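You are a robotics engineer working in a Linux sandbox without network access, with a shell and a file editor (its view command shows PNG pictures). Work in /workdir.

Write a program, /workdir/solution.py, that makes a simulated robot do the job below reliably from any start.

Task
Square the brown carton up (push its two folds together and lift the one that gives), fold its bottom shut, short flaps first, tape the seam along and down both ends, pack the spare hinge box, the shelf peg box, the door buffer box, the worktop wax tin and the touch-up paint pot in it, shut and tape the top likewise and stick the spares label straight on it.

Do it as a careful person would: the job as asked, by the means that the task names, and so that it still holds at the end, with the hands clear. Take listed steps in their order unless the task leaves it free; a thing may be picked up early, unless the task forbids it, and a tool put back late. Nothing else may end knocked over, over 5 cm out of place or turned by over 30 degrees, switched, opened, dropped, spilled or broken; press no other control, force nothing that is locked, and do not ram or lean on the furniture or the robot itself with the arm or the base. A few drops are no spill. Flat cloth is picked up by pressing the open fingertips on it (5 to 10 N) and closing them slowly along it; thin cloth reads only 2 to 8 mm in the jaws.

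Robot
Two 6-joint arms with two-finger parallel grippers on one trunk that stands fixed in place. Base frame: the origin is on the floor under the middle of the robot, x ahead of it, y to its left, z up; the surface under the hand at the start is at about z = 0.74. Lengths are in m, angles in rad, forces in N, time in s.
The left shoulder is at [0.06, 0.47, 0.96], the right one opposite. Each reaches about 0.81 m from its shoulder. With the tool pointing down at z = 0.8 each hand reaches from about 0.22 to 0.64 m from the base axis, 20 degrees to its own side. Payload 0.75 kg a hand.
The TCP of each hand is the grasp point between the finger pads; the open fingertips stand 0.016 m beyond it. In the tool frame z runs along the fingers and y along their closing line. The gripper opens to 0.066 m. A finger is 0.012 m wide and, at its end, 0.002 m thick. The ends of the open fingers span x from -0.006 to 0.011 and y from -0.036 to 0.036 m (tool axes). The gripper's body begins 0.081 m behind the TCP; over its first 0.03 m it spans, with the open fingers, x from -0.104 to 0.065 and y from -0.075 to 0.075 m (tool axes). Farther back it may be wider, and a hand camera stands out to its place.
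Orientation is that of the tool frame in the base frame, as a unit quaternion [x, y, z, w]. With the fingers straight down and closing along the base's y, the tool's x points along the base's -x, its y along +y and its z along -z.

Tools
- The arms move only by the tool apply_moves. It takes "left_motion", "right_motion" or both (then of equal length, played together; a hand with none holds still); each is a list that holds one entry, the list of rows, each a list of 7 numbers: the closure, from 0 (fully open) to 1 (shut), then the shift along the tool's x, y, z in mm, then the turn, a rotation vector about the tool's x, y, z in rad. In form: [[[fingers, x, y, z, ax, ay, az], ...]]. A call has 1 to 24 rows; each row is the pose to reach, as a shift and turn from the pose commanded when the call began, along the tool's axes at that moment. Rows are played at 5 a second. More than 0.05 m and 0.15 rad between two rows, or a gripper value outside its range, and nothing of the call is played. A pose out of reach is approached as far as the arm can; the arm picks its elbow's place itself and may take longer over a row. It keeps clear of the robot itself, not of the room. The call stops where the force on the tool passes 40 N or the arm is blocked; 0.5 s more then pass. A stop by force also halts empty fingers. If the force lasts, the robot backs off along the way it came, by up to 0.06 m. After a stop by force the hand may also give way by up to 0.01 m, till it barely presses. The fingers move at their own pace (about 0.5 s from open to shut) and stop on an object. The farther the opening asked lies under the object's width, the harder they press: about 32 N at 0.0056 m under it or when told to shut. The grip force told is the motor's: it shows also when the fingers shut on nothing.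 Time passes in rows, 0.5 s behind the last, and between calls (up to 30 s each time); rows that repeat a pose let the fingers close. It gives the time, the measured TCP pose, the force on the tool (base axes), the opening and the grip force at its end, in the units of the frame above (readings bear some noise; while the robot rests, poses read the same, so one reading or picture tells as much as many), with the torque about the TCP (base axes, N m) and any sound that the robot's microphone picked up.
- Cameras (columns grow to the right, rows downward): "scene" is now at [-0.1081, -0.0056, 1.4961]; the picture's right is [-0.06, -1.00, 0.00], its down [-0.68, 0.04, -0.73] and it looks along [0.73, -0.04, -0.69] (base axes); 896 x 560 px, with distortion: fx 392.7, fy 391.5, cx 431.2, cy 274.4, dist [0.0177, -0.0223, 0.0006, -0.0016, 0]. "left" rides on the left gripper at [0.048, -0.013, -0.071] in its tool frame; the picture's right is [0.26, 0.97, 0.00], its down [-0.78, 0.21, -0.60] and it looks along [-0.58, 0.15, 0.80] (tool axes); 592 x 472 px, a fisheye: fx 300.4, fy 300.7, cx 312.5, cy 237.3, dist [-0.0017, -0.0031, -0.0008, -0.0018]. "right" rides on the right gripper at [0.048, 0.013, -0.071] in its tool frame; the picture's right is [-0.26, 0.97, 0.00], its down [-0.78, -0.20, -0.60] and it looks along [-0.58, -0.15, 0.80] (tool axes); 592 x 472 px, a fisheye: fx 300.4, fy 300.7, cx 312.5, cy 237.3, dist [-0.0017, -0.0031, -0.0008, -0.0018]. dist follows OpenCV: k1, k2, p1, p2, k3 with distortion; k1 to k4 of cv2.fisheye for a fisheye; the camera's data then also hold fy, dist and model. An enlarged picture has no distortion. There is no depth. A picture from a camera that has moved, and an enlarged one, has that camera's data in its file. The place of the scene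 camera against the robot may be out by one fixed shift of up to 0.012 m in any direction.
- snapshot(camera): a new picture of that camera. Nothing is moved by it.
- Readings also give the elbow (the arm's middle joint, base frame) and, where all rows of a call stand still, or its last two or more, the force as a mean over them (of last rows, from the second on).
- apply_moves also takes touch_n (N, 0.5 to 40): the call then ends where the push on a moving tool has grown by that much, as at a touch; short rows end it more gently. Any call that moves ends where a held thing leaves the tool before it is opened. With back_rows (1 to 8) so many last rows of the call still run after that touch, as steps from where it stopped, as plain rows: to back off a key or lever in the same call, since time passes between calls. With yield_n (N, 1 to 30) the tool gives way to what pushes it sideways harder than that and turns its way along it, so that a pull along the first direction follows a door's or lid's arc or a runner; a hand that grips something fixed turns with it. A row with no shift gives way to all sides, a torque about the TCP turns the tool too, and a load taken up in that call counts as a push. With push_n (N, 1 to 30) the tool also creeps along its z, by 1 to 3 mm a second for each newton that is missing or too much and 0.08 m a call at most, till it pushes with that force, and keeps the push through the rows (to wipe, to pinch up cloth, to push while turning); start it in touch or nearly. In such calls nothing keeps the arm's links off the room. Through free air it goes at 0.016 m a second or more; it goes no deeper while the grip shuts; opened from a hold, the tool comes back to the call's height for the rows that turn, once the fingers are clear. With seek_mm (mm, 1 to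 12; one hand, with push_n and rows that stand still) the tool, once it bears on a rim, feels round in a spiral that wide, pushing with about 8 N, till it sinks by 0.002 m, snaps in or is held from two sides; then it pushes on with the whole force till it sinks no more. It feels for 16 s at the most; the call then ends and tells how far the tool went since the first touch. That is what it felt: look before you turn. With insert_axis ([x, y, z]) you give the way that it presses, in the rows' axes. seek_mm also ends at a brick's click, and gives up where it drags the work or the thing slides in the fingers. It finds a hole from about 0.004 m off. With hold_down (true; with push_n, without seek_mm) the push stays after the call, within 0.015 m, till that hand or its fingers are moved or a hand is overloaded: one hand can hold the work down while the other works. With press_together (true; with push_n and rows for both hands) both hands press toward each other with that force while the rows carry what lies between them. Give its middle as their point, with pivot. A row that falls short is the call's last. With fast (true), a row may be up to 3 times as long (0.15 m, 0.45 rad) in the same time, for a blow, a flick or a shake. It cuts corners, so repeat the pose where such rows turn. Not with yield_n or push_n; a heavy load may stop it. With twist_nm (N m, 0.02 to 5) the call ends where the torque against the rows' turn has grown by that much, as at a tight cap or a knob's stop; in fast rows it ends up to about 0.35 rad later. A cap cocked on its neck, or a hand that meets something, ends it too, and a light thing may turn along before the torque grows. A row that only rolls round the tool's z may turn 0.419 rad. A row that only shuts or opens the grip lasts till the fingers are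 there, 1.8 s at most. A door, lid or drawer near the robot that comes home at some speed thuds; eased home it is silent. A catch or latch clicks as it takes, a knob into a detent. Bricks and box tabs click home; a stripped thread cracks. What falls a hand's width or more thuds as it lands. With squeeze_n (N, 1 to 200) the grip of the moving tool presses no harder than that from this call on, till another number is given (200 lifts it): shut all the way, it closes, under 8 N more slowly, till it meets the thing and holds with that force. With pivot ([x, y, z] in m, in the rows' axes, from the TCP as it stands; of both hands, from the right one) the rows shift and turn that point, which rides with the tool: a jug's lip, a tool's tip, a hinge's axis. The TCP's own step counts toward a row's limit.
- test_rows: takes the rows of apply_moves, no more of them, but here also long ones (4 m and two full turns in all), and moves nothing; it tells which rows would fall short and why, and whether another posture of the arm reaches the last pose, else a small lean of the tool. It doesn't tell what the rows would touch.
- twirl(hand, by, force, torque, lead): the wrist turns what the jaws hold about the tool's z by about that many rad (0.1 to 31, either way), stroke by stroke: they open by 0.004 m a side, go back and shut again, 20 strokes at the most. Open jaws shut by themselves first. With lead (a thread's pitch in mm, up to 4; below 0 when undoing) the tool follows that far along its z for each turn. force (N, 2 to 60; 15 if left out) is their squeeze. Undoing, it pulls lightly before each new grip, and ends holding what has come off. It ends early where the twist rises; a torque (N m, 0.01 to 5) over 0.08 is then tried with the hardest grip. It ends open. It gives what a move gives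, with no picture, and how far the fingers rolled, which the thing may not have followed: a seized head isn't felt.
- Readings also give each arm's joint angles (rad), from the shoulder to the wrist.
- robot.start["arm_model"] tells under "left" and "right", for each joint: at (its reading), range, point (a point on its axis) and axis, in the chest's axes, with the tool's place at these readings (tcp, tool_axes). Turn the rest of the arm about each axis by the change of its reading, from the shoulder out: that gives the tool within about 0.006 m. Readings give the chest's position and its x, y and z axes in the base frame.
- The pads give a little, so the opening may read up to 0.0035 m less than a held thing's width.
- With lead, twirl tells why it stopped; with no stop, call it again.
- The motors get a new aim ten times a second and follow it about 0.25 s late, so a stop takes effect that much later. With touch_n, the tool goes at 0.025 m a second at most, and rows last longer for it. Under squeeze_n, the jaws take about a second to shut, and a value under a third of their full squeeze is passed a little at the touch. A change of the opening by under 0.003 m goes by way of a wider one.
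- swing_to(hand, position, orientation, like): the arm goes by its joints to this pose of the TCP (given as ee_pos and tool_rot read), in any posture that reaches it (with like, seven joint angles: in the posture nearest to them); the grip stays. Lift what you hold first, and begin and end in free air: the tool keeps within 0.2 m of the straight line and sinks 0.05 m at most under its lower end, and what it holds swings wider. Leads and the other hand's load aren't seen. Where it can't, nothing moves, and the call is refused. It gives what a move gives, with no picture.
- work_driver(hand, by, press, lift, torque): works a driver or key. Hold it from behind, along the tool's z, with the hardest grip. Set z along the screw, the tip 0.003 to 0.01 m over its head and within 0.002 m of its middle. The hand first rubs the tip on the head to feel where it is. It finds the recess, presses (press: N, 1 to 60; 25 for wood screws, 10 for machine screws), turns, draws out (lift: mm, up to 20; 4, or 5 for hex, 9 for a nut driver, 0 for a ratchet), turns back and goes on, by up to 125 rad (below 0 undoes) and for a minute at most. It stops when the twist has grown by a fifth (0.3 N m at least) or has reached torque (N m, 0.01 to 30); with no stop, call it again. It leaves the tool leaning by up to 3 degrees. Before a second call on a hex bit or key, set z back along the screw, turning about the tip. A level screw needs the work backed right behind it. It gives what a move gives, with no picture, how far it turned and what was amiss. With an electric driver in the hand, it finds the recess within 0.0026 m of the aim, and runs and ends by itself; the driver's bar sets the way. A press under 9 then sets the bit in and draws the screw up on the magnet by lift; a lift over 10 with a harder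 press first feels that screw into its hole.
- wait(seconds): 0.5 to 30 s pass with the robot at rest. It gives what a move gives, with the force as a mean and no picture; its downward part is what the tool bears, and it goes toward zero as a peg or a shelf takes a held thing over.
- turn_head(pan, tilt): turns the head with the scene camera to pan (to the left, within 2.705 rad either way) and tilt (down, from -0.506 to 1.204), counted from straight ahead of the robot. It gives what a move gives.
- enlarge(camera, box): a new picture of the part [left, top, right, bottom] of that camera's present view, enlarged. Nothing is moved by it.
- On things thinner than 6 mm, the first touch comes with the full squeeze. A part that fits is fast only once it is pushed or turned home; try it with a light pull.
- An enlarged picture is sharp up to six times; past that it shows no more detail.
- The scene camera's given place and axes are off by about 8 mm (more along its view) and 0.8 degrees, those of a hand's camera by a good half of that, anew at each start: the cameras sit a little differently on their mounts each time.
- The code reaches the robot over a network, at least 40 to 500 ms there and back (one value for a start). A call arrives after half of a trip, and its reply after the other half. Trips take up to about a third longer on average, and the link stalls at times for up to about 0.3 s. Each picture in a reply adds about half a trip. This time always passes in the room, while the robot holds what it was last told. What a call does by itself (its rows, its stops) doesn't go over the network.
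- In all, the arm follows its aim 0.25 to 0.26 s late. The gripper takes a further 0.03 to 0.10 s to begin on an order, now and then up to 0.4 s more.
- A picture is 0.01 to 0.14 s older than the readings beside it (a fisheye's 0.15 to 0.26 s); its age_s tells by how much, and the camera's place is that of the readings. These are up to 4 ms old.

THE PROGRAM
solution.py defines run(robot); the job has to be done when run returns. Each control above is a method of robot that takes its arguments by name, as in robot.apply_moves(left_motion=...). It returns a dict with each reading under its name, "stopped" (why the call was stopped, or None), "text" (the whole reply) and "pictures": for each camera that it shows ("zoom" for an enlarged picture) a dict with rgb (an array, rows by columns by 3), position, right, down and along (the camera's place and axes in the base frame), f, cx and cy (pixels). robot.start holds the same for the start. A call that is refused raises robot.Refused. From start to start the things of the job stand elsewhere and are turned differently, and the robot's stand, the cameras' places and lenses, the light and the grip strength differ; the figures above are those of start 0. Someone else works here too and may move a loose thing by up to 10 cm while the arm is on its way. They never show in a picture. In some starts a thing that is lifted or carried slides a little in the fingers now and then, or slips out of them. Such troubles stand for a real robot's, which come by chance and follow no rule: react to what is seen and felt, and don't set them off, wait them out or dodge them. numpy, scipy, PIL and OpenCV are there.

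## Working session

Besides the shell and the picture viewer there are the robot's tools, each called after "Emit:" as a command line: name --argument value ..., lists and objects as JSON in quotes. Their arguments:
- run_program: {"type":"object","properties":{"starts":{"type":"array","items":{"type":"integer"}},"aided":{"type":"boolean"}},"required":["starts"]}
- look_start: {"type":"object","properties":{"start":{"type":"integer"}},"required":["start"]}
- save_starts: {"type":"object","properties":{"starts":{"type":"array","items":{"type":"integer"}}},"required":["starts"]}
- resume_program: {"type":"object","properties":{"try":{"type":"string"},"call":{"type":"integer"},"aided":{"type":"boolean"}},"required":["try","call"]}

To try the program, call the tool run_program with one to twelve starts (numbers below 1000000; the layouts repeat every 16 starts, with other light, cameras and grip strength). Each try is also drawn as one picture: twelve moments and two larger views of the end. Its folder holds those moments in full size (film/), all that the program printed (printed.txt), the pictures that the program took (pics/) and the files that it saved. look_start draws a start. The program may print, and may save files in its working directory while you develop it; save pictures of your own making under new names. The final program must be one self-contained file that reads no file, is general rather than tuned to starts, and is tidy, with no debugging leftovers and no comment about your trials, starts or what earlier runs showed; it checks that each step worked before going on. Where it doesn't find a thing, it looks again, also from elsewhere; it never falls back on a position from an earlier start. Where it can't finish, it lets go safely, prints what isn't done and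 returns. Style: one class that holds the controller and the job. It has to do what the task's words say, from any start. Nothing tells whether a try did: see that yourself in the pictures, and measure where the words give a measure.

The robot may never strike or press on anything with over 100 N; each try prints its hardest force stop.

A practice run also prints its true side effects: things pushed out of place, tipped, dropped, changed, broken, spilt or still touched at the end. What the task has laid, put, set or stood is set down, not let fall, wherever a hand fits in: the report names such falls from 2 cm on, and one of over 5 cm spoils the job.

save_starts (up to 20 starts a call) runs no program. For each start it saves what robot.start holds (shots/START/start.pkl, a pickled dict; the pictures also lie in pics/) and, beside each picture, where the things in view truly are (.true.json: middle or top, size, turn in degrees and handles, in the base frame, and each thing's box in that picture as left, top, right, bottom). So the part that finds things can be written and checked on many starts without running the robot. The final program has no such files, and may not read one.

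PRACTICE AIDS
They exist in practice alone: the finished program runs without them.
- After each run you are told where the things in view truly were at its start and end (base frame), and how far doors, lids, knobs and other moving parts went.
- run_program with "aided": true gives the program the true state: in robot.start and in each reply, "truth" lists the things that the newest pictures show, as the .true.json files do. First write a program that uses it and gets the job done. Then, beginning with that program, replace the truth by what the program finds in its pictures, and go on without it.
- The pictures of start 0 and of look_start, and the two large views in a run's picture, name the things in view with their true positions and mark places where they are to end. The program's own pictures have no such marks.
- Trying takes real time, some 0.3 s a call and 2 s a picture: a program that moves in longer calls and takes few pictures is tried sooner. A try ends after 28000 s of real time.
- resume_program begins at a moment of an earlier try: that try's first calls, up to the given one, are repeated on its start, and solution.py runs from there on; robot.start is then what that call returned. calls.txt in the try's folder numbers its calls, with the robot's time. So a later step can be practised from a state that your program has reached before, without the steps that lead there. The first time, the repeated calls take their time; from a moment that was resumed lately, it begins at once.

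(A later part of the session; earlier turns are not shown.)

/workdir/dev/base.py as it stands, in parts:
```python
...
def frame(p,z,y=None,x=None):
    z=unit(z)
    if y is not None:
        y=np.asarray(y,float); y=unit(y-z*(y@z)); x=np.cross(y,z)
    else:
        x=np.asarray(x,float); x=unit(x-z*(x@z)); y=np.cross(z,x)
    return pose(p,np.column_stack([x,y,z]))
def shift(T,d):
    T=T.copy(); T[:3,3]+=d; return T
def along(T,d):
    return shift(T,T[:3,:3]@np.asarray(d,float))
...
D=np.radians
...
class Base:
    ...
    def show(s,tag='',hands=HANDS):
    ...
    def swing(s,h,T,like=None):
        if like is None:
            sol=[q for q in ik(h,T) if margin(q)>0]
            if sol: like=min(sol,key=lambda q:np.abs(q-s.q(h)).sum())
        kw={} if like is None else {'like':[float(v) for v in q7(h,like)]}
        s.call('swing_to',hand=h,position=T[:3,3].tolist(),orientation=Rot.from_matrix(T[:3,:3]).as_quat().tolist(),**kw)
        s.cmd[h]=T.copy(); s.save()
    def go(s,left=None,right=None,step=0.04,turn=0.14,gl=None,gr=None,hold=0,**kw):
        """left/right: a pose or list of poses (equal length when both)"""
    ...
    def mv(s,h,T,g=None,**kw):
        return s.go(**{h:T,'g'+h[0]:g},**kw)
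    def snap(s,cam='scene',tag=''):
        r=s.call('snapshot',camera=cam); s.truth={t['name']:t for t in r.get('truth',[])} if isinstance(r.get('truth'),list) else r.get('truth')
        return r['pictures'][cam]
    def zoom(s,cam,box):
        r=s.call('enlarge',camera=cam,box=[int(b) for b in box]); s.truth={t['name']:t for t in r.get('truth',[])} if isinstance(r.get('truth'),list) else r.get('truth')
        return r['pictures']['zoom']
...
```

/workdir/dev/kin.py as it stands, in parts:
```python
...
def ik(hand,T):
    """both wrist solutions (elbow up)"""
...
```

Emit:
resume_program --try "005_start3" --call 5 --aided true

```text
start 3: the program ran to its end; ended at 30 s after 18 calls; force stops 0; side effects: none; picture: runs/006_start3/film.png
truly, at the start (base frame, m): brown carton middle [0.446, -0.131, 0.742], turned -95.0 degrees; spare hinge box middle [0.383, 0.174, 0.757], turned -34.0 degrees; brown carton inside top [0.402, -0.126, 0.828], turned -95.0 degrees; shelf peg box middle [0.367, 0.077, 0.753], turned 166.0 degrees; door buffer box middle [0.536, 0.276, 0.755], turned 175.0 degrees; worktop wax tin middle [0.608, 0.039, 0.753], turned 162.0 degrees; touch-up paint pot middle [0.581, 0.171, 0.765], turned 164.0 degrees; spares label middle [0.675, 0.196, 0.815], turned -68.0 degrees; brown carton left bottom flap middle [0.36, -0.087, 0.749], turned to 0.0 degrees (shut 90.0, open 0.0); brown carton front bottom flap middle [0.353, -0.122, 0.742], turned to 0.0 degrees (shut 90.0, open 0.0); brown carton left wall middle [0.45, -0.096, 0.749], turned to 2.0 degrees (shut 90.0, open 0.0); brown carton back bottom flap middle [0.337, -0.291, 0.752], turned to 0.0 degrees (shut 90.0, open 0.0); brown carton back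 wall middle [0.431, -0.3, 0.752], turned to 178.0 degrees (shut 90.0, open 0.0); brown carton left top flap middle [0.539, -0.104, 0.749], turned to 0.0 degrees (shut 90.0, open 0.0); brown carton right bottom flap middle [0.338, -0.326, 0.745], turned to -0.0 degrees (shut 90.0, open 0.0); brown carton front top flap middle [0.54, -0.139, 0.742], turned to 0.0 degrees (shut 90.0, open 0.0)
truly, at the end (base frame, m): brown carton middle [0.479, -0.077, 0.742], turned -96.0 degrees; spare hinge box middle [0.383, 0.174, 0.757], turned -34.0 degrees; brown carton inside top [0.435, -0.072, 0.829], turned -96.0 degrees; shelf peg box middle [0.368, 0.079, 0.753], turned 169.0 degrees; door buffer box middle [0.536, 0.276, 0.755], turned 175.0 degrees; worktop wax tin middle [0.614, 0.057, 0.753], turned 164.0 degrees; touch-up paint pot middle [0.581, 0.171, 0.765], turned 164.0 degrees; spares label middle [0.675, 0.196, 0.815], turned -68.0 degrees; brown carton left wall middle [0.483, -0.042, 0.749], turned to 2.0 degrees (shut 90.0, open 0.0); brown carton left top flap middle [0.572, -0.051, 0.749], turned to 0.2 degrees (shut 90.0, open 0.0); brown carton left bottom flap middle [0.393, -0.033, 0.749], turned to 0.2 degrees (shut 90.0, open 0.0); brown carton front top flap middle [0.573, -0.087, 0.742], turned to -0.1 degrees (shut 90.0, open 0.0); brown carton front bottom flap middle [0.386, -0.067, 0.742], turned to -0.1 degrees (shut 90.0, open 0.0); brown carton back wall middle [0.461, -0.246, 0.752], turned to 178.0 degrees (shut 90.0, open 0.0); brown carton back bottom flap middle [0.368, -0.236, 0.751], turned to 0.6 degrees (shut 90.0, open 0.0); brown carton right bottom flap middle [0.368, -0.271, 0.745], turned to -0.3 degrees (shut 90.0, open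 0.0)
truly, parts that move: brown carton left bottom flap turns from 90 (shut) to 0 (open) degrees: 0 at the start, 0 to 0.2 on the way, 0.2 at the end; brown carton front bottom flap turns from 90 (shut) to 0 (open) degrees: 0 at the start, -0.1 to 0 on the way, -0.1 at the end; brown carton left wall turns from 90 (shut) to 0 (open) degrees: 2 at the start, 2 to 2.1 on the way, 2 at the end; brown carton back bottom flap turns from 90 (shut) to 0 (open) degrees: 0 at the start, 0 to 0.7 on the way, 0.6 at the end; brown carton back wall turns from 90 (shut) to 0 (open) degrees: 178 at the start, 178 to 178 on the way, 178 at the end; brown carton left top flap turns from 90 (shut) to 0 (open) degrees: 0 at the start, 0 to 0.2 on the way, 0.2 at the end; brown carton right bottom flap turns from 90 (shut) to 0 (open) degrees: -0 at the start, -0.3 to -0 on the way, -0.3 at the end; brown carton front top flap turns from 90 (shut) to 0 (open) degrees: 0 at the start, -0.1 to 0 on the way, -0.1 at the end
th left wall:2 left top:0 right bottom:-0 back wall:178 left bottom:0 front top:0 back bottom:0 front bottom:0 ([0.443, -0.118, 0.742], -94.0, 0) inside [0.399, -0.115, 0.829]
[7 t=17.8] arc 10 | l [0.459 0.004 0.76 ] err [5. 4. 3.] 0.2d F[-2.4  4.7  1.7] gap 0.0662 | r [ 0.418 -0.422  0.779] err [ 4. -8. -6.] 1.3d F[ 1.1 -3.2 -2.3] gap 0.0661
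   truth left wall:2 left top:0 right bottom:-0 back wall:178 left bottom:0 front top:0 back bottom:0 front bottom:0 ([0.444, -0.117, 0.748], -94.0, 3) inside [0.4, -0.11, 0.834]
[9 t=19.4] arc 20 | l [0.461 0.005 0.76 ] err [7. 6. 3.] 0.5d F[-1.7  4.7  2.1] gap 0.0662 | r [ 0.418 -0.416  0.808] err [  3. -10.  -5.] 1.8d F[ 1.2 -5.5 -2.1] gap 0.0661
   truth left wall:2 left top:0 right bottom:-0 back wall:178 left bottom:0 front top:0 back bottom:0 front bottom:0 ([0.446, -0.115, 0.756], -94.0, 7) inside [0.402, -0.101, 0.842]
[11 t=21.4] arc 35 | l [0.468 0.011 0.76 ] err [14. 12.  3.] 1.3d F[-1.1  6.5  3.4] gap 0.0663 | r [ 0.422 -0.401  0.847] err [  5. -15.  -5.] 2.5d F[-0.4 -7.8 -1.3] gap 0.0661
[12 t=23.1] arc 50 | l [0.478 0.02  0.76 ] err [24. 21.  2.] 2.5d F[-0.6 11.   4.7] gap 0.0663 | r [ 0.425 -0.381  0.878] err [  5. -25.  -7.] 3.8d F[ -2.6 -12.6   2.5] gap 0.0661
   truth left wall:2 left top:0 right bottom:-0 left bottom:0 back wall:178 front top:0 front bottom:-0 back bottom:0 ([0.459, -0.093, 0.776], -96.0, 17) inside [0.418, -0.063, 0.86]
[14 t=25.0] arc 65 | l [0.489 0.031 0.76 ] err [34. 31.  2.] 3.9d F[-0.3 15.3  7.5] gap 0.0663 | r [ 0.432 -0.36   0.902] err [  9. -41.  -8.] 4.8d F[ -4.9 -22.1   6.5] gap 0.0661
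[15 t=26.8] arc 80 | l [0.498 0.042 0.76 ] err [44. 43.  3.] 4.9d F[-1.1  0.1 -0.3] gap 0.0663 | r [ 0.446 -0.347  0.914] err [0. 0. 0.] 0.0d F[1.3 0.1 0.7] gap 0.0661 STOP stopped in row 5 (right hand): the arm was blocked (hand on something outside); the commanded pose is now the measured one // stops so far: 1
   truth left wall:2 left top:0.2 left bottom:0.2 front top:-0.1 front bottom:-0.1 back wall:178 right bottom:-0.3 back bottom:0.6 ([0.479, -0.077, 0.742], -96.0, 0) inside [0.435, -0.072, 0.829]
[17 t=29.9] arc 90 | l [0.498 0.042 0.761] err [44. 43.  3.] 4.9d F[-0.4  1.   0.4] gap 0.0663 | r [ 0.425 -0.25   0.923] err [-5. -3. -2.] 0.4d F[-2.3 -0.4  0.4] gap 0.0661 // stops so far: 1
   truth left wall:2 left top:0.2 left bottom:0.2 front top:-0.1 front bottom:-0.1 back wall:178 back bottom:0.6 right bottom:-0.3 ([0.479, -0.077, 0.742], -96.0, 0) inside [0.435, -0.072, 0.829]
```

```bash
cd /workdir; python3 dev/mont.py last zoom 3 560
```

```text
/workdir/runs/006_start3 6 (1680, 702)
```

View /workdir/tmp/m.png

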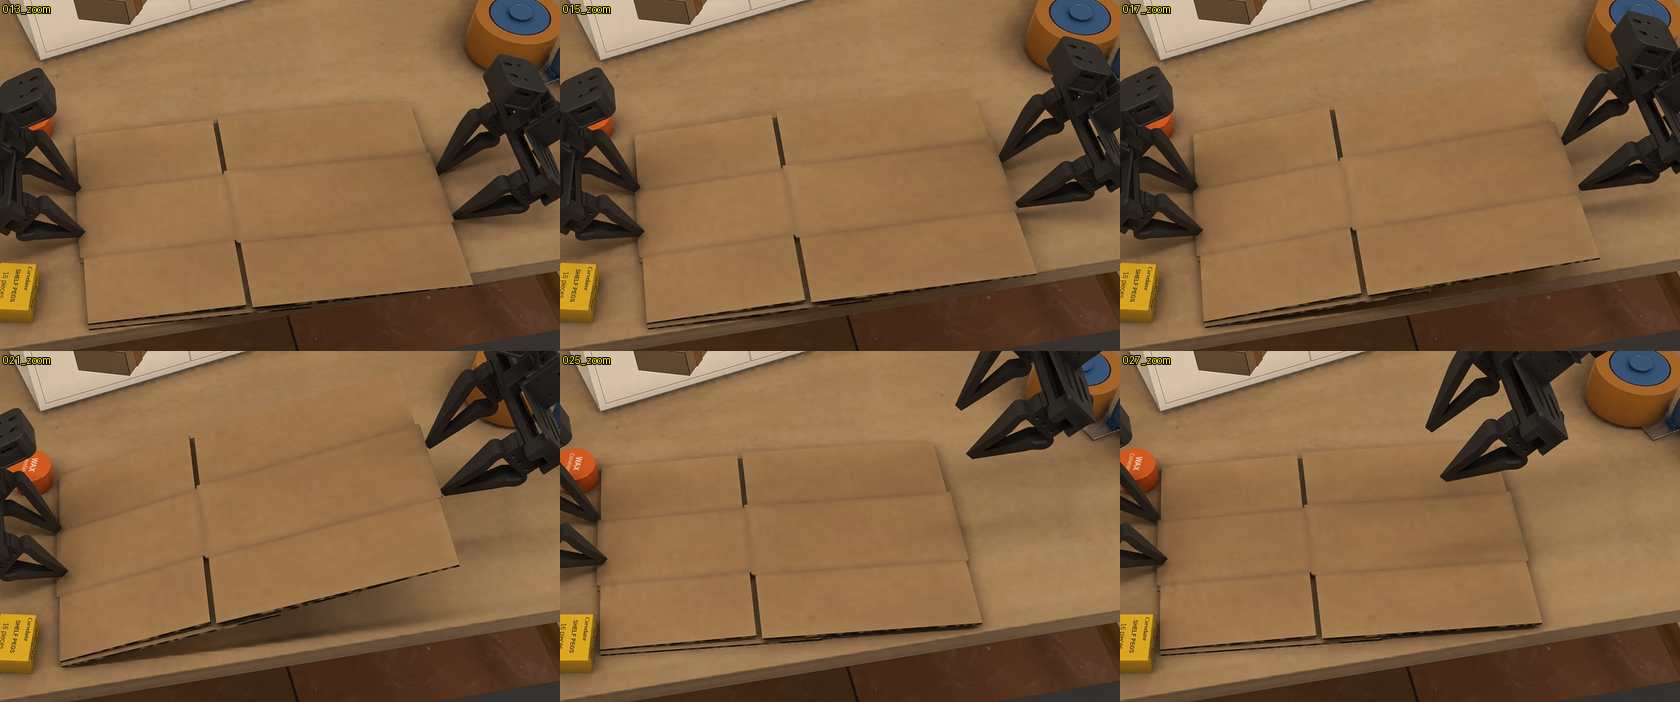

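```bash
cd /workdir; cat > solution.py <<'EOF'
import sys; sys.path.insert(0,'/workdir/dev')
from base import *
Z=np.array([0,0,1.])
def run(robot):
    s=Base(robot)
    C=np.array([0.446,-0.131,0.74]); yaw=D(-95); a=np.array([np.cos(yaw),np.sin(yaw),0]); b=np.array([-a[1],a[0],0])
    def tip(p,z,y): T=frame(p,z,y=y); return along(T,[0,0,-0.016])
    tl=D(20); tr=D(20)
    L=tip(C-0.125*a,-Z*np.cos(tl)+a*np.sin(tl),b); R=tip(C+0.30*a,-Z*np.cos(tr)-a*np.sin(tr),-b)
    s.swing('left',shift(L,[0,0,0.15])); s.swing('right',shift(R,[0,0,0.15]))
    s.go(shift(L,[0,0,0.03]),shift(R,[0,0,0.03]))
    for h,T in (('left',L),('right',R)):
        s.mv(h,shift(T,[0,0,-0.02]),step=0.004,touch_n=3); s.show('touch',[h])
    s.go(shift(s.cmd['left'],0.012*a+0.001*Z),shift(s.cmd['right'],-0.012*a+0.005*Z),step=0.004); s.show('push')
    for i in range(5):
        s.go(shift(s.cmd['left'],0.008*a),shift(s.cmd['right'],-0.008*a),step=0.004); s.show('push')
        if i in (1,3,4): s.look(C+0.08*a+0.08*Z)
    s.zoom('left',[200,130,460,300]); s.zoom('right',[150,130,410,300])
    for i in range(3):
        s.mv('right',shift(s.cmd['right'],0.012*Z),step=0.004); s.show('up')
    s.look(C+0.08*a+0.08*Z)
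EOF
```

```text
(no output)
```

Emit:
run_program --starts '[3]' --aided true

```text
start 3: the program ran to its end; ended at 24 s after 21 calls; force stops 0; side effects: spares carton right is still touched; spares carton left is still touched; picture: runs/007_start3/film.png
truly, at the start (base frame, m): brown carton middle [0.446, -0.131, 0.742], turned -95.0 degrees; spare hinge box middle [0.383, 0.174, 0.757], turned -34.0 degrees; brown carton inside top [0.402, -0.126, 0.828], turned -95.0 degrees; shelf peg box middle [0.367, 0.077, 0.753], turned 166.0 degrees; door buffer box middle [0.536, 0.276, 0.755], turned 175.0 degrees; worktop wax tin middle [0.608, 0.039, 0.753], turned 162.0 degrees; touch-up paint pot middle [0.581, 0.171, 0.765], turned 164.0 degrees; spares label middle [0.675, 0.196, 0.815], turned -68.0 degrees; brown carton left bottom flap middle [0.36, -0.087, 0.749], turned to 0.0 degrees (shut 90.0, open 0.0); brown carton front bottom flap middle [0.353, -0.122, 0.742], turned to 0.0 degrees (shut 90.0, open 0.0); brown carton left wall middle [0.45, -0.096, 0.749], turned to 2.0 degrees (shut 90.0, open 0.0); brown carton back bottom flap middle [0.337, -0.291, 0.752], turned to 0.0 degrees (shut 90.0, open 0.0); brown carton back wall middle [0.431, -0.3, 0.752], turned to 178.0 degrees (shut 90.0, open 0.0); brown carton left top flap middle [0.539, -0.104, 0.749], turned to 0.0 degrees (shut 90.0, open 0.0); brown carton right bottom flap middle [0.338, -0.326, 0.745], turned to -0.0 degrees (shut 90.0, open 0.0); brown carton front top flap middle [0.54, -0.139, 0.742], turned to 0.0 degrees (shut 90.0, open 0.0)
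truly, at the end (base frame, m): brown carton middle [0.456, -0.098, 0.751], turned -97.0 degrees; spare hinge box middle [0.383, 0.174, 0.757], turned -34.0 degrees; brown carton inside top [0.413, -0.086, 0.837], turned -97.0 degrees; shelf peg box middle [0.367, 0.077, 0.753], turned 166.0 degrees; door buffer box middle [0.536, 0.276, 0.755], turned 175.0 degrees; worktop wax tin middle [0.608, 0.039, 0.753], turned 162.0 degrees; touch-up paint pot middle [0.581, 0.171, 0.765], turned 164.0 degrees; spares label middle [0.675, 0.196, 0.815], turned -68.0 degrees; brown carton left wall middle [0.46, -0.063, 0.755], turned to 2.0 degrees (shut 90.0, open 0.0); brown carton right wall middle [0.429, -0.301, 0.769], turned to 2.0 degrees (shut 90.0, open 0.0); brown carton left top flap middle [0.55, -0.075, 0.755], turned to 0.0 degrees (shut 90.0, open 0.0); brown carton left bottom flap middle [0.371, -0.052, 0.755], turned to 0.0 degrees (shut 90.0, open 0.0); brown carton front top flap middle [0.549, -0.11, 0.751], turned to 0.2 degrees (shut 90.0, open 0.0); brown carton front bottom flap middle [0.363, -0.086, 0.751], turned to 0.1 degrees (shut 90.0, open 0.0); brown carton right bottom flap middle [0.34, -0.289, 0.769], turned to -0.0 degrees (shut 90.0, open 0.0); brown carton back wall middle [0.434, -0.266, 0.773], turned to 178.0 degrees (shut 90.0, open 0.0)
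truly, parts that move: brown carton left bottom flap turns from 90 (shut) to 0 (open) degrees: 0 at the start, 0 to 0 on the way, 0 at the end; brown carton front bottom flap turns from 90 (shut) to 0 (open) degrees: 0 at the start, 0 to 0.1 on the way, 0.1 at the end; brown carton left wall turns from 90 (shut) to 0 (open) degrees: 2 at the start, 2 to 2 on the way, 2 at the end; brown carton back bottom flap turns from 90 (shut) to 0 (open) degrees: 0 at the start, 0 to 0 on the way, 0 at the end; brown carton back wall turns from 90 (shut) to 0 (open) degrees: 178 at the start, 178 to 178 on the way, 178 at the end; brown carton left top flap turns from 90 (shut) to 0 (open) degrees: 0 at the start, 0 to 0 on the way, 0 at the end; brown carton right bottom flap turns from 90 (shut) to 0 (open) degrees: -0 at the start, -0 to -0 on the way, -0 at the end; brown carton front top flap turns from 90 (shut) to 0 (open) degrees: 0 at the start, 0 to 0.2 on the way, 0.2 at the end
STOP stopped in row 10 (right hand)
[6 t=12.5] push | l [ 0.459 -0.007  0.763] err [3. 6. 4.] 0.9d F[-2.9  3.6  1.2] gap 0.066 | r [ 0.416 -0.425  0.759] err [-5. -2. -4.] 0.9d F[ 1.6 -0.7 -0.4] gap 0.0661
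[7 t=13.6] push | l [ 0.463 -0.011  0.764] err [ 7. 10.  4.] 1.4d F[-3.4  5.7  1.3] gap 0.0659 | r [ 0.416 -0.421  0.759] err [-5. -6. -4.] 1.3d F[-0.4 -3.2 -1.6] gap 0.0661
[8 t=14.7] push | l [ 0.467 -0.014  0.765] err [12. 15.  5.] 1.9d F[-4.4  9.6  4.4] gap 0.0656 | r [ 0.417 -0.419  0.759] err [ -5. -12.  -4.] 1.7d F[-0.5 -6.7 -0.5] gap 0.066
   truth left wall:2 left top:0 right bottom:-0 back wall:178 left bottom:0 front top:0 back bottom:0 front bottom:0 ([0.45, -0.122, 0.742], -96.0, 0) inside [0.406, -0.118, 0.829]
[11 t=16.4] push | l [ 0.474 -0.016  0.765] err [19. 21.  5.] 2.7d F[-4.5 11.8  4.5] gap 0.0656 | r [ 0.418 -0.418  0.759] err [ -4. -18.  -4.] 2.5d F[-3.8 -9.8  1.9] gap 0.0655
[12 t=17.5] push | l [ 0.467 -0.031  0.767] err [14. 14.  7.] 1.6d F[-2.8  6.5  3.3] gap 0.0659 | r [ 0.416 -0.399  0.76 ] err [-7. -8. -3.] 1.4d F[-1.2 -4.  -1. ] gap 0.0663
   truth left wall:2 left top:0 left bottom:0 front top:0.2 right bottom:-0 front bottom:0.1 back wall:178 back bottom:0 ([0.456, -0.102, 0.742], -97.0, 0) inside [0.412, -0.096, 0.829]
[14 t=18.6] push | l [ 0.466 -0.032  0.767] err [13. 21.  7.] 1.5d F[-1.3  4.8  4.5] gap 0.0659 | r [ 0.417 -0.397  0.76 ] err [ -7. -14.  -3.] 1.8d F[-1.5 -4.  -0.9] gap 0.0663 // left hand out of reach, approached as far as the arm can: row 1 (row 1: joint 2 at its end (1 is at the shoulder); short by 0.005 m and 0.0 rad)
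   truth left wall:2 left top:0 left bottom:0 front top:0.2 front bottom:0.1 right bottom:-0 back wall:178 back bottom:0 ([0.456, -0.1, 0.742], -97.0, 0) inside [0.412, -0.094, 0.829]
[18 t=20.8] up | l [ 0.466 -0.032  0.767] err [13. 21.  8.] 1.5d F[-1.2  6.5  5.9] gap 0.0659 | r [ 0.415 -0.395  0.767] err [ -9. -11.  -8.] 2.1d F[ 0.2 -3.5 -2.3] gap 0.0663
[19 t=22.1] up | l [ 0.466 -0.033  0.768] err [14. 20.  9.] 1.5d F[-1.5  6.2  8.8] gap 0.0659 | r [ 0.415 -0.394  0.778] err [ -9. -11.  -9.] 1.9d F[-0.2 -3.2 -3.4] gap 0.0663
[20 t=23.5] up | l [ 0.467 -0.033  0.77 ] err [14. 20. 10.] 1.5d F[-3.2  6.1 10. ] gap 0.0659 | r [ 0.415 -0.394  0.791] err [ -9. -10.  -9.] 2.0d F[-0.4 -3.1 -2.8] gap 0.0663
   truth left wall:2 left top:0 left bottom:0 front top:0.2 front bottom:0.1 right bottom:-0 back wall:178 back bottom:0 ([0.456, -0.098, 0.751], -97.0, 4) inside [0.413, -0.086, 0.837]
```

```bash
cd /workdir; python3 dev/mont.py last zoom 3 560
```

```text
/workdir/runs/007_start3 6 (1680, 1120)
```

View /workdir/tmp/m.png

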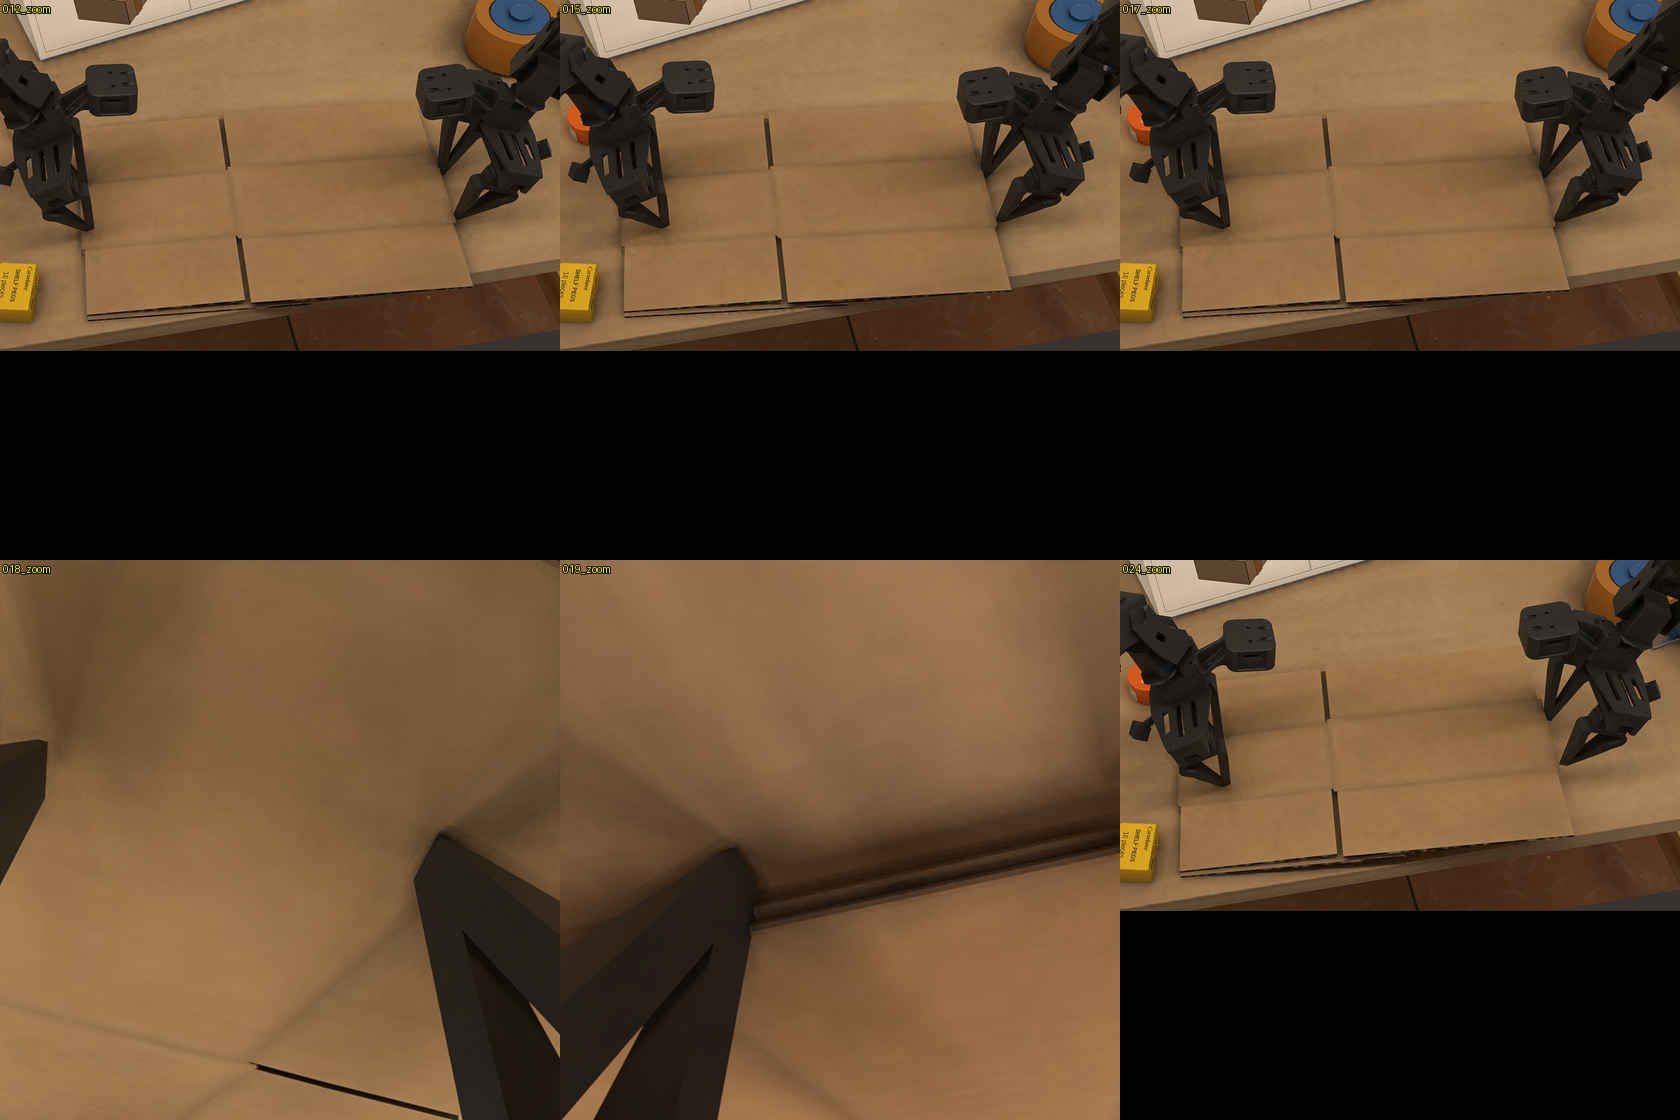

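```bash
cd /workdir; cat > solution.py <<'EOF'
import sys; sys.path.insert(0,'/workdir/dev')
from base import *
Z=np.array([0,0,1.])
def tip(p,z,y): T=frame(p,z,y=y); return along(T,[0,0,-0.016])
def run(robot):
    s=Base(robot)
    C=np.array([0.487,-0.142,0.74]); yaw=D(-112); a=np.array([np.cos(yaw),np.sin(yaw),0]); b=np.array([-a[1],a[0],0])
    tl=D(35); tr=D(45)
    L=tip(C+0.03*a-0.15*b,-Z*np.cos(tl)+b*np.sin(tl),b); R=tip(C+0.31*a,-Z*np.cos(tr)-a*np.sin(tr),-b)
    print(ik('left',L))
    s.swing('left',shift(L,[0,0,0.15])); s.swing('right',shift(R,[0,0,0.15]))
    s.go(shift(L,[0,0,0.03]),shift(R,[0,0,0.03]),gl=1)
    for h,T in (('left',L),('right',R)):
        s.mv(h,shift(T,[0,0,-0.02]),step=0.004,touch_n=3); s.show('touch',[h])
    s.mv('left',shift(s.cmd['left'],0.009*Z),step=0.004); s.show('up',['left'])
    s.mv('left',shift(s.cmd['left'],0.03*b),step=0.004); s.show('in',['left'])
    s.zoom('left',[200,130,460,300])
    s.mv('left',shift(s.cmd['left'],-0.02*Z),step=0.004); s.show('down',['left'])
    s.zoom('left',[200,130,460,300]); s.look(C-0.12*b,0.12)
    s.mv('right',shift(s.cmd['right'],-0.03*a+0.002*Z),step=0.004); s.show('push')
    R=s.cmd['right']; th0=D(2)
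    for th in (7,12,20):
        t=D(th); P=[shift(R,0.17*((np.cos(x)-np.cos(th0))*a+(np.sin(x)-np.sin(th0))*Z)) for x in [t]]
        s.mv('right',P,step=0.01); s.show('arc %d'%th)
        s.look(C+0.08*a+0.05*Z)
EOF
```

```text
(no output)
```

Emit:
run_program --starts '[13]' --aided true

```text
start 13: the program ran to its end; ended at 23 s after 19 calls; force stops 0; side effects: spares carton left bottom is still touched; picture: runs/008_start13/film.png
truly, at the start (base frame, m): brown carton middle [0.487, -0.142, 0.742], turned -112.0 degrees; spare hinge box middle [0.392, 0.192, 0.757], turned 100.0 degrees; brown carton inside top [0.445, -0.126, 0.828], turned -112.0 degrees; shelf peg box middle [0.338, 0.027, 0.753], turned -52.0 degrees; door buffer box middle [0.494, 0.179, 0.755], turned -62.0 degrees; worktop wax tin middle [0.37, 0.286, 0.753], turned -118.0 degrees; touch-up paint pot middle [0.48, 0.069, 0.765], turned -167.0 degrees; spares label middle [0.609, 0.121, 0.815], turned -94.0 degrees; brown carton left bottom flap middle [0.416, -0.076, 0.749], turned to 0.0 degrees (shut 90.0, open 0.0); brown carton front bottom flap middle [0.399, -0.107, 0.742], turned to 0.0 degrees (shut 90.0, open 0.0); brown carton back bottom flap middle [0.337, -0.265, 0.752], turned to 0.0 degrees (shut 90.0, open 0.0); brown carton left wall middle [0.499, -0.109, 0.749], turned to 2.0 degrees (shut 90.0, open 0.0); label feeder middle [0.635, 0.119, 0.777], turned -94.0 degrees; brown carton back wall middle [0.424, -0.3, 0.752], turned to 178.0 degrees (shut 90.0, open 0.0); brown carton left top flap middle [0.583, -0.143, 0.749], turned to 0.0 degrees (shut 90.0, open 0.0); brown carton front top flap middle [0.574, -0.177, 0.742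], turned to 0.0 degrees (shut 90.0, open 0.0)
truly, at the end (base frame, m): brown carton middle [0.494, -0.14, 0.742], turned -109.0 degrees; spare hinge box middle [0.392, 0.192, 0.757], turned 100.0 degrees; brown carton inside top [0.452, -0.126, 0.829], turned -109.0 degrees; shelf peg box middle [0.338, 0.027, 0.753], turned -52.0 degrees; door buffer box middle [0.494, 0.179, 0.755], turned -62.0 degrees; worktop wax tin middle [0.37, 0.286, 0.753], turned -118.0 degrees; touch-up paint pot middle [0.48, 0.069, 0.765], turned -167.0 degrees; spares label middle [0.609, 0.121, 0.815], turned -94.0 degrees; brown carton front bottom flap middle [0.405, -0.11, 0.742], turned to -0.1 degrees (shut 90.0, open 0.0); brown carton left bottom flap middle [0.42, -0.078, 0.748], turned to 0.5 degrees (shut 90.0, open 0.0); brown carton right wall middle [0.428, -0.334, 0.745], turned to 2.0 degrees (shut 90.0, open 0.0); brown carton right bottom flap middle [0.343, -0.305, 0.745], turned to -0.0 degrees (shut 90.0, open 0.0); brown carton back wall middle [0.439, -0.301, 0.752], turned to 178.0 degrees (shut 90.0, open 0.0); brown carton back bottom flap middle [0.351, -0.271, 0.752], turned to 0.0 degrees (shut 90.0, open 0.0); brown carton right top flap middle [0.513, -0.363, 0.745], turned to 0.0 degrees (shut 90.0, open 0.0); brown carton left wall middle [0.505, -0.107, 0.749], turned to 2.0 degrees (shut 90.0, open 0.0)
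truly, parts that move: brown carton left bottom flap turns from 90 (shut) to 0 (open) degrees: 0 at the start, 0 to 0.5 on the way, 0.5 at the end; brown carton front bottom flap turns from 90 (shut) to 0 (open) degrees: 0 at the start, -0.1 to 0 on the way, -0.1 at the end; brown carton back bottom flap turns from 90 (shut) to 0 (open) degrees: 0 at the start, 0 to 0 on the way, 0 at the end; brown carton left wall turns from 90 (shut) to 0 (open) degrees: 2 at the start, 2 to 2 on the way, 2 at the end; brown carton back wall turns from 90 (shut) to 0 (open) degrees: 178 at the start, 178 to 178 on the way, 178 at the end; brown carton left top flap turns from 90 (shut) to 0 (open) degrees: 0 at the start, 0 to 0.1 on the way, 0.1 at the end; brown carton front top flap turns from 90 (shut) to 0 (open) degrees: 0 at the start, 0 to 0.1 on the way, 0.1 at the end; brown carton back top flap turns from 90 (shut) to 0 (open) degrees: 0 at the start, 0 to 0.1 on the way, 0.1 at the end
[array([-1.2782,  1.0739,  0.9575,  0.6618,  0.8151,  0.2848]), array([-1.2782,  1.0739,  0.9575, -2.4798, -0.8151, -2.8568])]
[4 t=8.6] touch | l [ 0.326 -0.104  0.748] err [-2.  6. -4.] 1.8d F[ 0.7 -0.4  0.4] gap 0.0 STOP stopped in row 8 (left hand): 
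[5 t=10.8] touch | r [ 0.361 -0.437  0.758] err [-6.  3. -0.] 1.3d F[-1.9  0.7  4.7] gap 0.0653 STOP stopped in row 8 (right hand):
[6 t=12.0] up | l [ 0.325 -0.102  0.748] err [ -4.   8. -13.] 2.5d F[ 1.4 -2.3 -0.8] gap 0.0
[7 t=14.3] in | l [ 0.35  -0.117  0.76 ] err [-6.  4. -1.] 1.6d F[-1.1  4.3  0.5] gap 0.0
[9 t=16.2] down | l [ 0.354 -0.124  0.759] err [-2. -2. 18.] 0.8d F[-3.4  7.1 12.5] gap 0.0
   truth front bottom:-0.1 left bottom:0.5 back bottom:0 back wall:178 left wall:2 back top:0 front top:0 left top:0 ([0.492, -0.149, 0.742], -112.0, 0) inside [0.45, -0.133, 0.829]
[13 t=19.1] push | l [ 0.356 -0.124  0.759] err [-0. -2. 18.] 0.8d F[-4.3  7.8 13.5] gap 0.0 | r [ 0.374 -0.428  0.758] err [ -4. -15.  -2.] 2.4d F[ -4.7 -13.7   6.6] gap 0.0654
[14 t=20.1] arc 7 | l [ 0.357 -0.123  0.759] err [ 1. -2. 18.] 0.8d F[-2.1  4.8 10.7] gap 0.0 | r [ 0.377 -0.416  0.77 ] err [-2. -5. -4.] 1.6d F[ 0.7 -3.6 -1.1] gap 0.0661
   truth front bottom:-0.1 left bottom:0.5 right bottom:-0 back wall:178 back bottom:0 left wall:2 back top:0.1 front top:0.1 ([0.494, -0.14, 0.742], -109.0, 0) inside [0.452, -0.126, 0.829]
[16 t=21.4] arc 12 | l [ 0.357 -0.123  0.759] err [ 1. -2. 18.] 0.8d F[-2.4  4.9  9.9] gap 0.0 | r [ 0.377 -0.409  0.787] err [-3. -0. -3.] 1.3d F[ 1.6 -1.4 -1.9] gap 0.0661
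   truth front bottom:-0.1 left bottom:0.5 right bottom:-0 back wall:178 back bottom:0 left wall:2 back top:0.1 front top:0.1 ([0.494, -0.14, 0.742], -109.0, 0) inside [0.452, -0.126, 0.829]
[18 t=22.9] arc 20 | l [ 0.357 -0.123  0.759] err [ 1. -2. 18.] 0.8d F[-1.7  5.4 10.8] gap 0.0 | r [ 0.378 -0.403  0.809] err [-3.  0. -4.] 1.2d F[ 1.4 -0.7 -2.2] gap 0.0661
   truth front bottom:-0.1 left bottom:0.5 right bottom:-0 back wall:178 back bottom:0 left wall:2 back top:0.1 front top:0.1 ([0.494, -0.14, 0.742], -109.0, 0) inside [0.452, -0.126, 0.829]
```

```bash
cd /workdir; python3 dev/mont.py last zoom 3 560
```

```text
/workdir/runs/008_start13 6 (1680, 1120)
```

View /workdir/tmp/m.png

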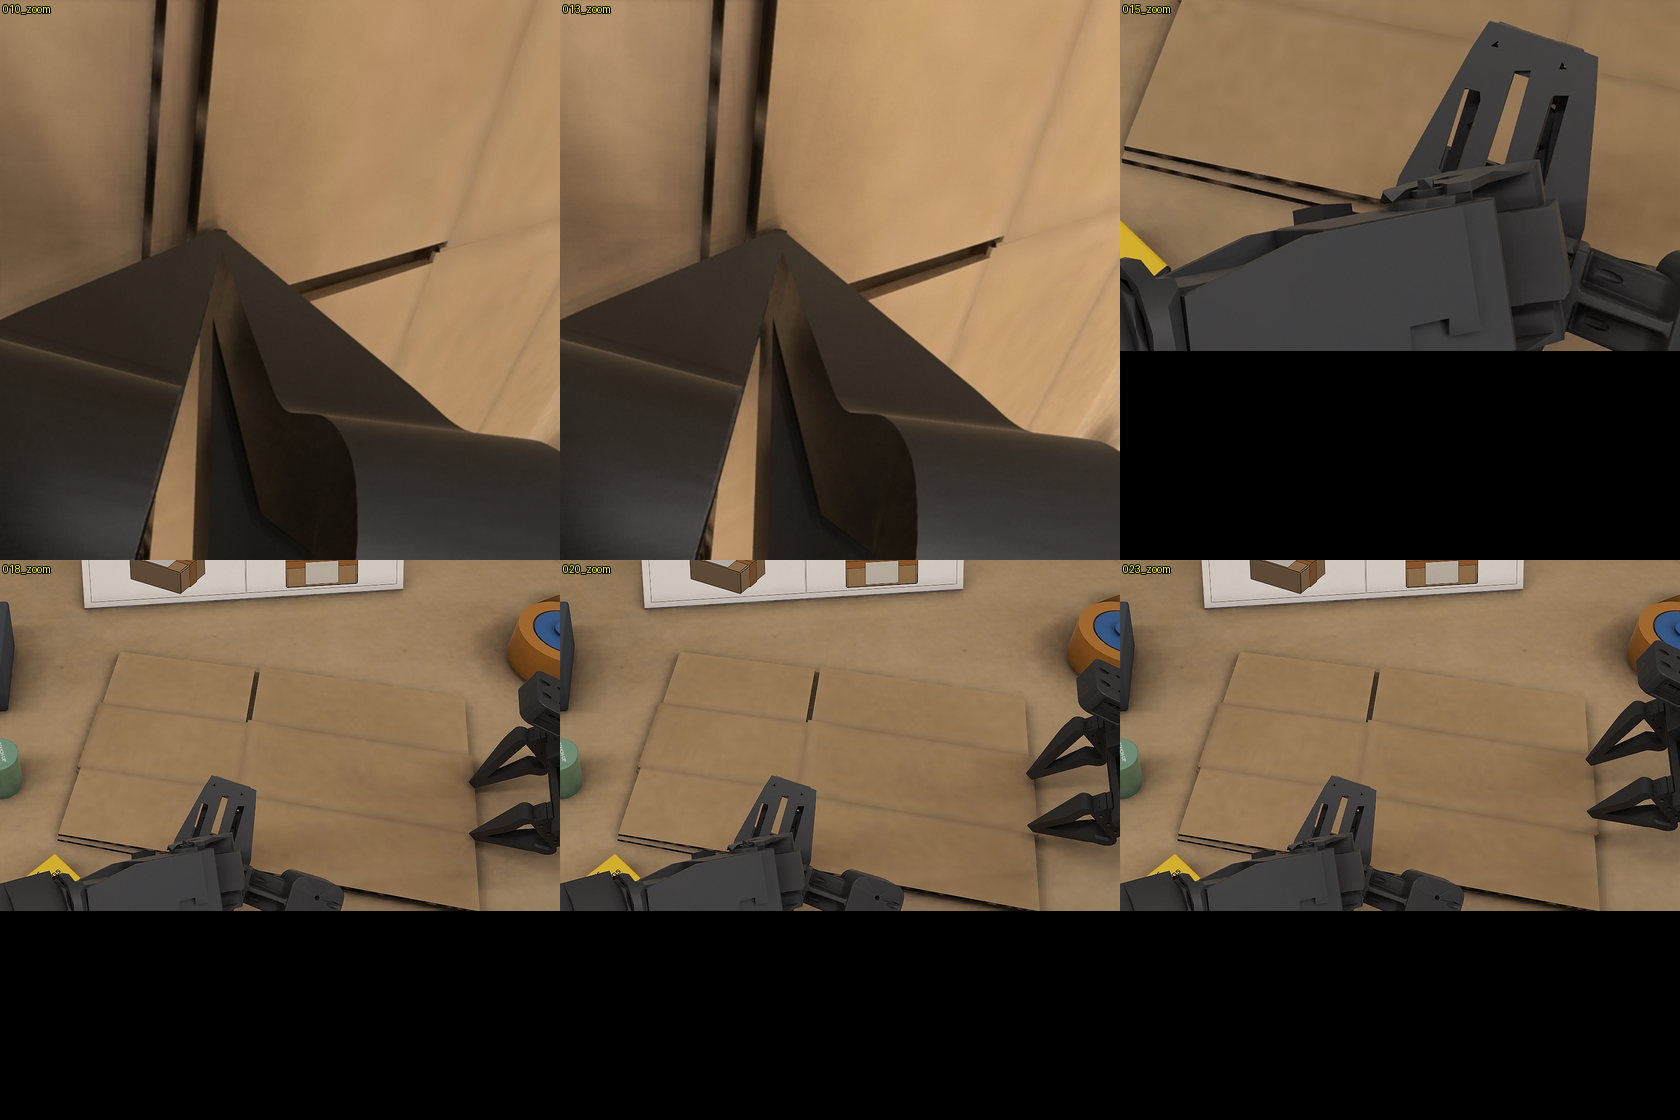

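```bash
cd /workdir; cat > solution.py <<'EOF'
import sys; sys.path.insert(0,'/workdir/dev')
from base import *
Z=np.array([0,0,1.])
def tip(p,z,y,off=0): T=frame(p,z,y=y); return along(T,[0,off,-0.016])
def run(robot):
    s=Base(robot)
    C=np.array([0.487,-0.142,0.74]); yaw=D(-112); a=np.array([np.cos(yaw),np.sin(yaw),0]); b=np.array([-a[1],a[0],0])
    tl=D(35); tr=D(55)
    L=tip(C+0.03*a-0.15*b,-Z*np.cos(tl)+b*np.sin(tl),-a); R=tip(C+0.305*a,-Z*np.cos(tr)-a*np.sin(tr),Z,0.034)
    print(ik('left',L),ik('right',R))
    s.swing('left',shift(L,[0,0,0.15])); s.swing('right',shift(R,[0,0,0.15]))
    s.go(shift(L,[0,0,0.03]),shift(R,[0,0,0.03]),gl=1)
    for h,T in (('left',L),('right',R)):
        s.mv(h,shift(T,[0,0,-0.02]),step=0.004,touch_n=3); s.show('touch',[h])
    s.zoom('left',[200,130,460,300])
    s.mv('left',shift(s.cmd['left'],0.03*b),step=0.004); s.show('in',['left'])
    s.mv('left',shift(s.cmd['left'],-0.01*Z),step=0.004); s.show('down',['left'])
    s.zoom('left',[200,130,460,300])
    s.mv('right',shift(s.cmd['right'],-0.035*a+0.002*Z),step=0.004); s.show('push')
    s.snap('right')
    R=s.cmd['right']; th0=D(2)
    for th in (7,12,20):
        t=D(th); P=[shift(R,0.17*((np.cos(x)-np.cos(th0))*a+(np.sin(x)-np.sin(th0))*Z)) for x in [t]]
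        s.mv('right',P,step=0.01); s.show('arc %d'%th)
        s.look(C+0.08*a+0.05*Z)
EOF
```

```text
(no output)
```

Emit:
run_program --starts '[13]' --aided true

```text
start 13: the program crashed; ended at 0 s after 1 calls; force stops 0; side effects: none; picture: runs/009_start13/film.png
truly, at the start (base frame, m): brown carton middle [0.487, -0.142, 0.742], turned -112.0 degrees; spare hinge box middle [0.392, 0.192, 0.757], turned 100.0 degrees; brown carton inside top [0.445, -0.126, 0.828], turned -112.0 degrees; shelf peg box middle [0.338, 0.027, 0.753], turned -52.0 degrees; door buffer box middle [0.494, 0.179, 0.755], turned -62.0 degrees; worktop wax tin middle [0.37, 0.286, 0.753], turned -118.0 degrees; touch-up paint pot middle [0.48, 0.069, 0.765], turned -167.0 degrees; spares label middle [0.609, 0.121, 0.815], turned -94.0 degrees; brown carton left bottom flap middle [0.416, -0.076, 0.749], turned to 0.0 degrees (shut 90.0, open 0.0); brown carton front bottom flap middle [0.399, -0.107, 0.742], turned to 0.0 degrees (shut 90.0, open 0.0); brown carton back bottom flap middle [0.337, -0.265, 0.752], turned to 0.0 degrees (shut 90.0, open 0.0); brown carton left wall middle [0.499, -0.109, 0.749], turned to 2.0 degrees (shut 90.0, open 0.0); label feeder middle [0.635, 0.119, 0.777], turned -94.0 degrees; brown carton back wall middle [0.424, -0.3, 0.752], turned to 178.0 degrees (shut 90.0, open 0.0); brown carton left top flap middle [0.583, -0.143, 0.749], turned to 0.0 degrees (shut 90.0, open 0.0); brown carton front top flap middle [0.574, -0.177, 0.742], turned to 0.0 degrees (shut 90.0, open 0.0)
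truly, at the end (base frame, m): brown carton middle [0.487, -0.142, 0.742], turned -112.0 degrees; spare hinge box middle [0.392, 0.192, 0.757], turned 100.0 degrees; brown carton inside top [0.445, -0.126, 0.828], turned -112.0 degrees; shelf peg box middle [0.338, 0.027, 0.753], turned -52.0 degrees; door buffer box middle [0.494, 0.179, 0.755], turned -62.0 degrees; worktop wax tin middle [0.37, 0.286, 0.753], turned -118.0 degrees; touch-up paint pot middle [0.48, 0.069, 0.765], turned -167.0 degrees; spares label middle [0.609, 0.121, 0.815], turned -94.0 degrees; brown carton left bottom flap middle [0.416, -0.076, 0.749], turned to 0.0 degrees (shut 90.0, open 0.0); brown carton front bottom flap middle [0.399, -0.107, 0.742], turned to 0.0 degrees (shut 90.0, open 0.0); brown carton back bottom flap middle [0.337, -0.265, 0.752], turned to 0.0 degrees (shut 90.0, open 0.0); brown carton left wall middle [0.499, -0.109, 0.749], turned to 2.0 degrees (shut 90.0, open 0.0); label feeder middle [0.635, 0.119, 0.777], turned -94.0 degrees; brown carton back wall middle [0.424, -0.3, 0.752], turned to 178.0 degrees (shut 90.0, open 0.0); brown carton left top flap middle [0.583, -0.143, 0.749], turned to 0.0 degrees (shut 90.0, open 0.0); brown carton front top flap middle [0.574, -0.177, 0.742], turned to 0.0 degrees (shut 90.0, open 0.0)
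truly, parts that move: brown carton left bottom flap turns from 90 (shut) to 0 (open) degrees: 0 at the start, 0 to 0 on the way, 0 at the end; brown carton front bottom flap turns from 90 (shut) to 0 (open) degrees: 0 at the start, 0 to 0 on the way, 0 at the end; brown carton back bottom flap turns from 90 (shut) to 0 (open) degrees: 0 at the start, 0 to 0 on the way, 0 at the end; brown carton left wall turns from 90 (shut) to 0 (open) degrees: 2 at the start, 2 to 2 on the way, 2 at the end; brown carton back wall turns from 90 (shut) to 0 (open) degrees: 178 at the start, 178 to 178 on the way, 178 at the end; brown carton left top flap turns from 90 (shut) to 0 (open) degrees: 0 at the start, 0 to 0 on the way, 0 at the end; brown carton front top flap turns from 90 (shut) to 0 (open) degrees: 0 at the start, 0 to 0 on the way, 0 at the end
[array([-1.2782,  1.0739,  0.9575,  0.6618,  0.8151, -1.286 ]), array([-1.2782,  1.0739,  0.9575, -2.4798, -0.8151,  1.8556])] [array([-0.378 ,  0.5492,  2.3731,  1.4254,  0.9753, -1.3049]), array([-0.378 ,  0.5492,  2.3731, -1.7162, -0.9753,  1.8367])]
Traceback (most recent call last):
  File "solution.py", line 11, in run
    s.swing('left',shift(L,[0,0,0.15])); s.swing('right',shift(R,[0,0,0.15]))
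    ~~~~~~~^^^^^^^^^^^^^^^^^^^^^^^^^^^^
  File "/workdir/dev/base.py", line 75, in swing
    s.call('swing_to',hand=h,position=T[:3,3].tolist(),orientation=Rot.from_matrix(T[:3,:3]).as_quat().tolist(),**kw)
    ~~~~~~^^^^^^^^^^^^^^^^^^^^^^^^^^^^^^^^^^^^^^^^^^^^^^^^^^^^^^^^^^^^^^^^^^^^^^^^^^^^^^^^^^^^^^^^^^^^^^^^^^^^^^^^^^^
  File "/workdir/dev/base.py", line 54, in call
    r=getattr(s.robot,name)(**kw); s.n+=1
Refused: it found no way there; nothing moved
```

```bash
cd /workdir; python3 dev/mont.py last -6 3 480
```

```text
/workdir/runs/009_start13 3 (1440, 382)
```

View /workdir/tmp/m.png

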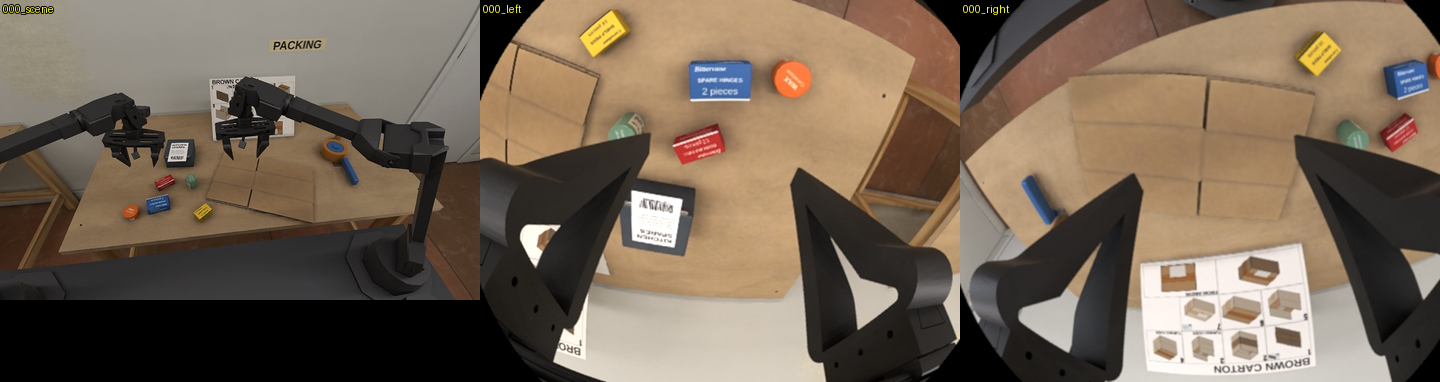

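```bash
cd /workdir; sed -i "s/s.swing('left',shift(L,\[0,0,0.15\])); s.swing('right',shift(R,\[0,0,0.15\]))/s.swing('right',shift(R,[0,0,0.15])); s.swing('left',shift(L,[0,0,0.15]))/; /print(ik/d" solution.py
```

```text
(no output)
```

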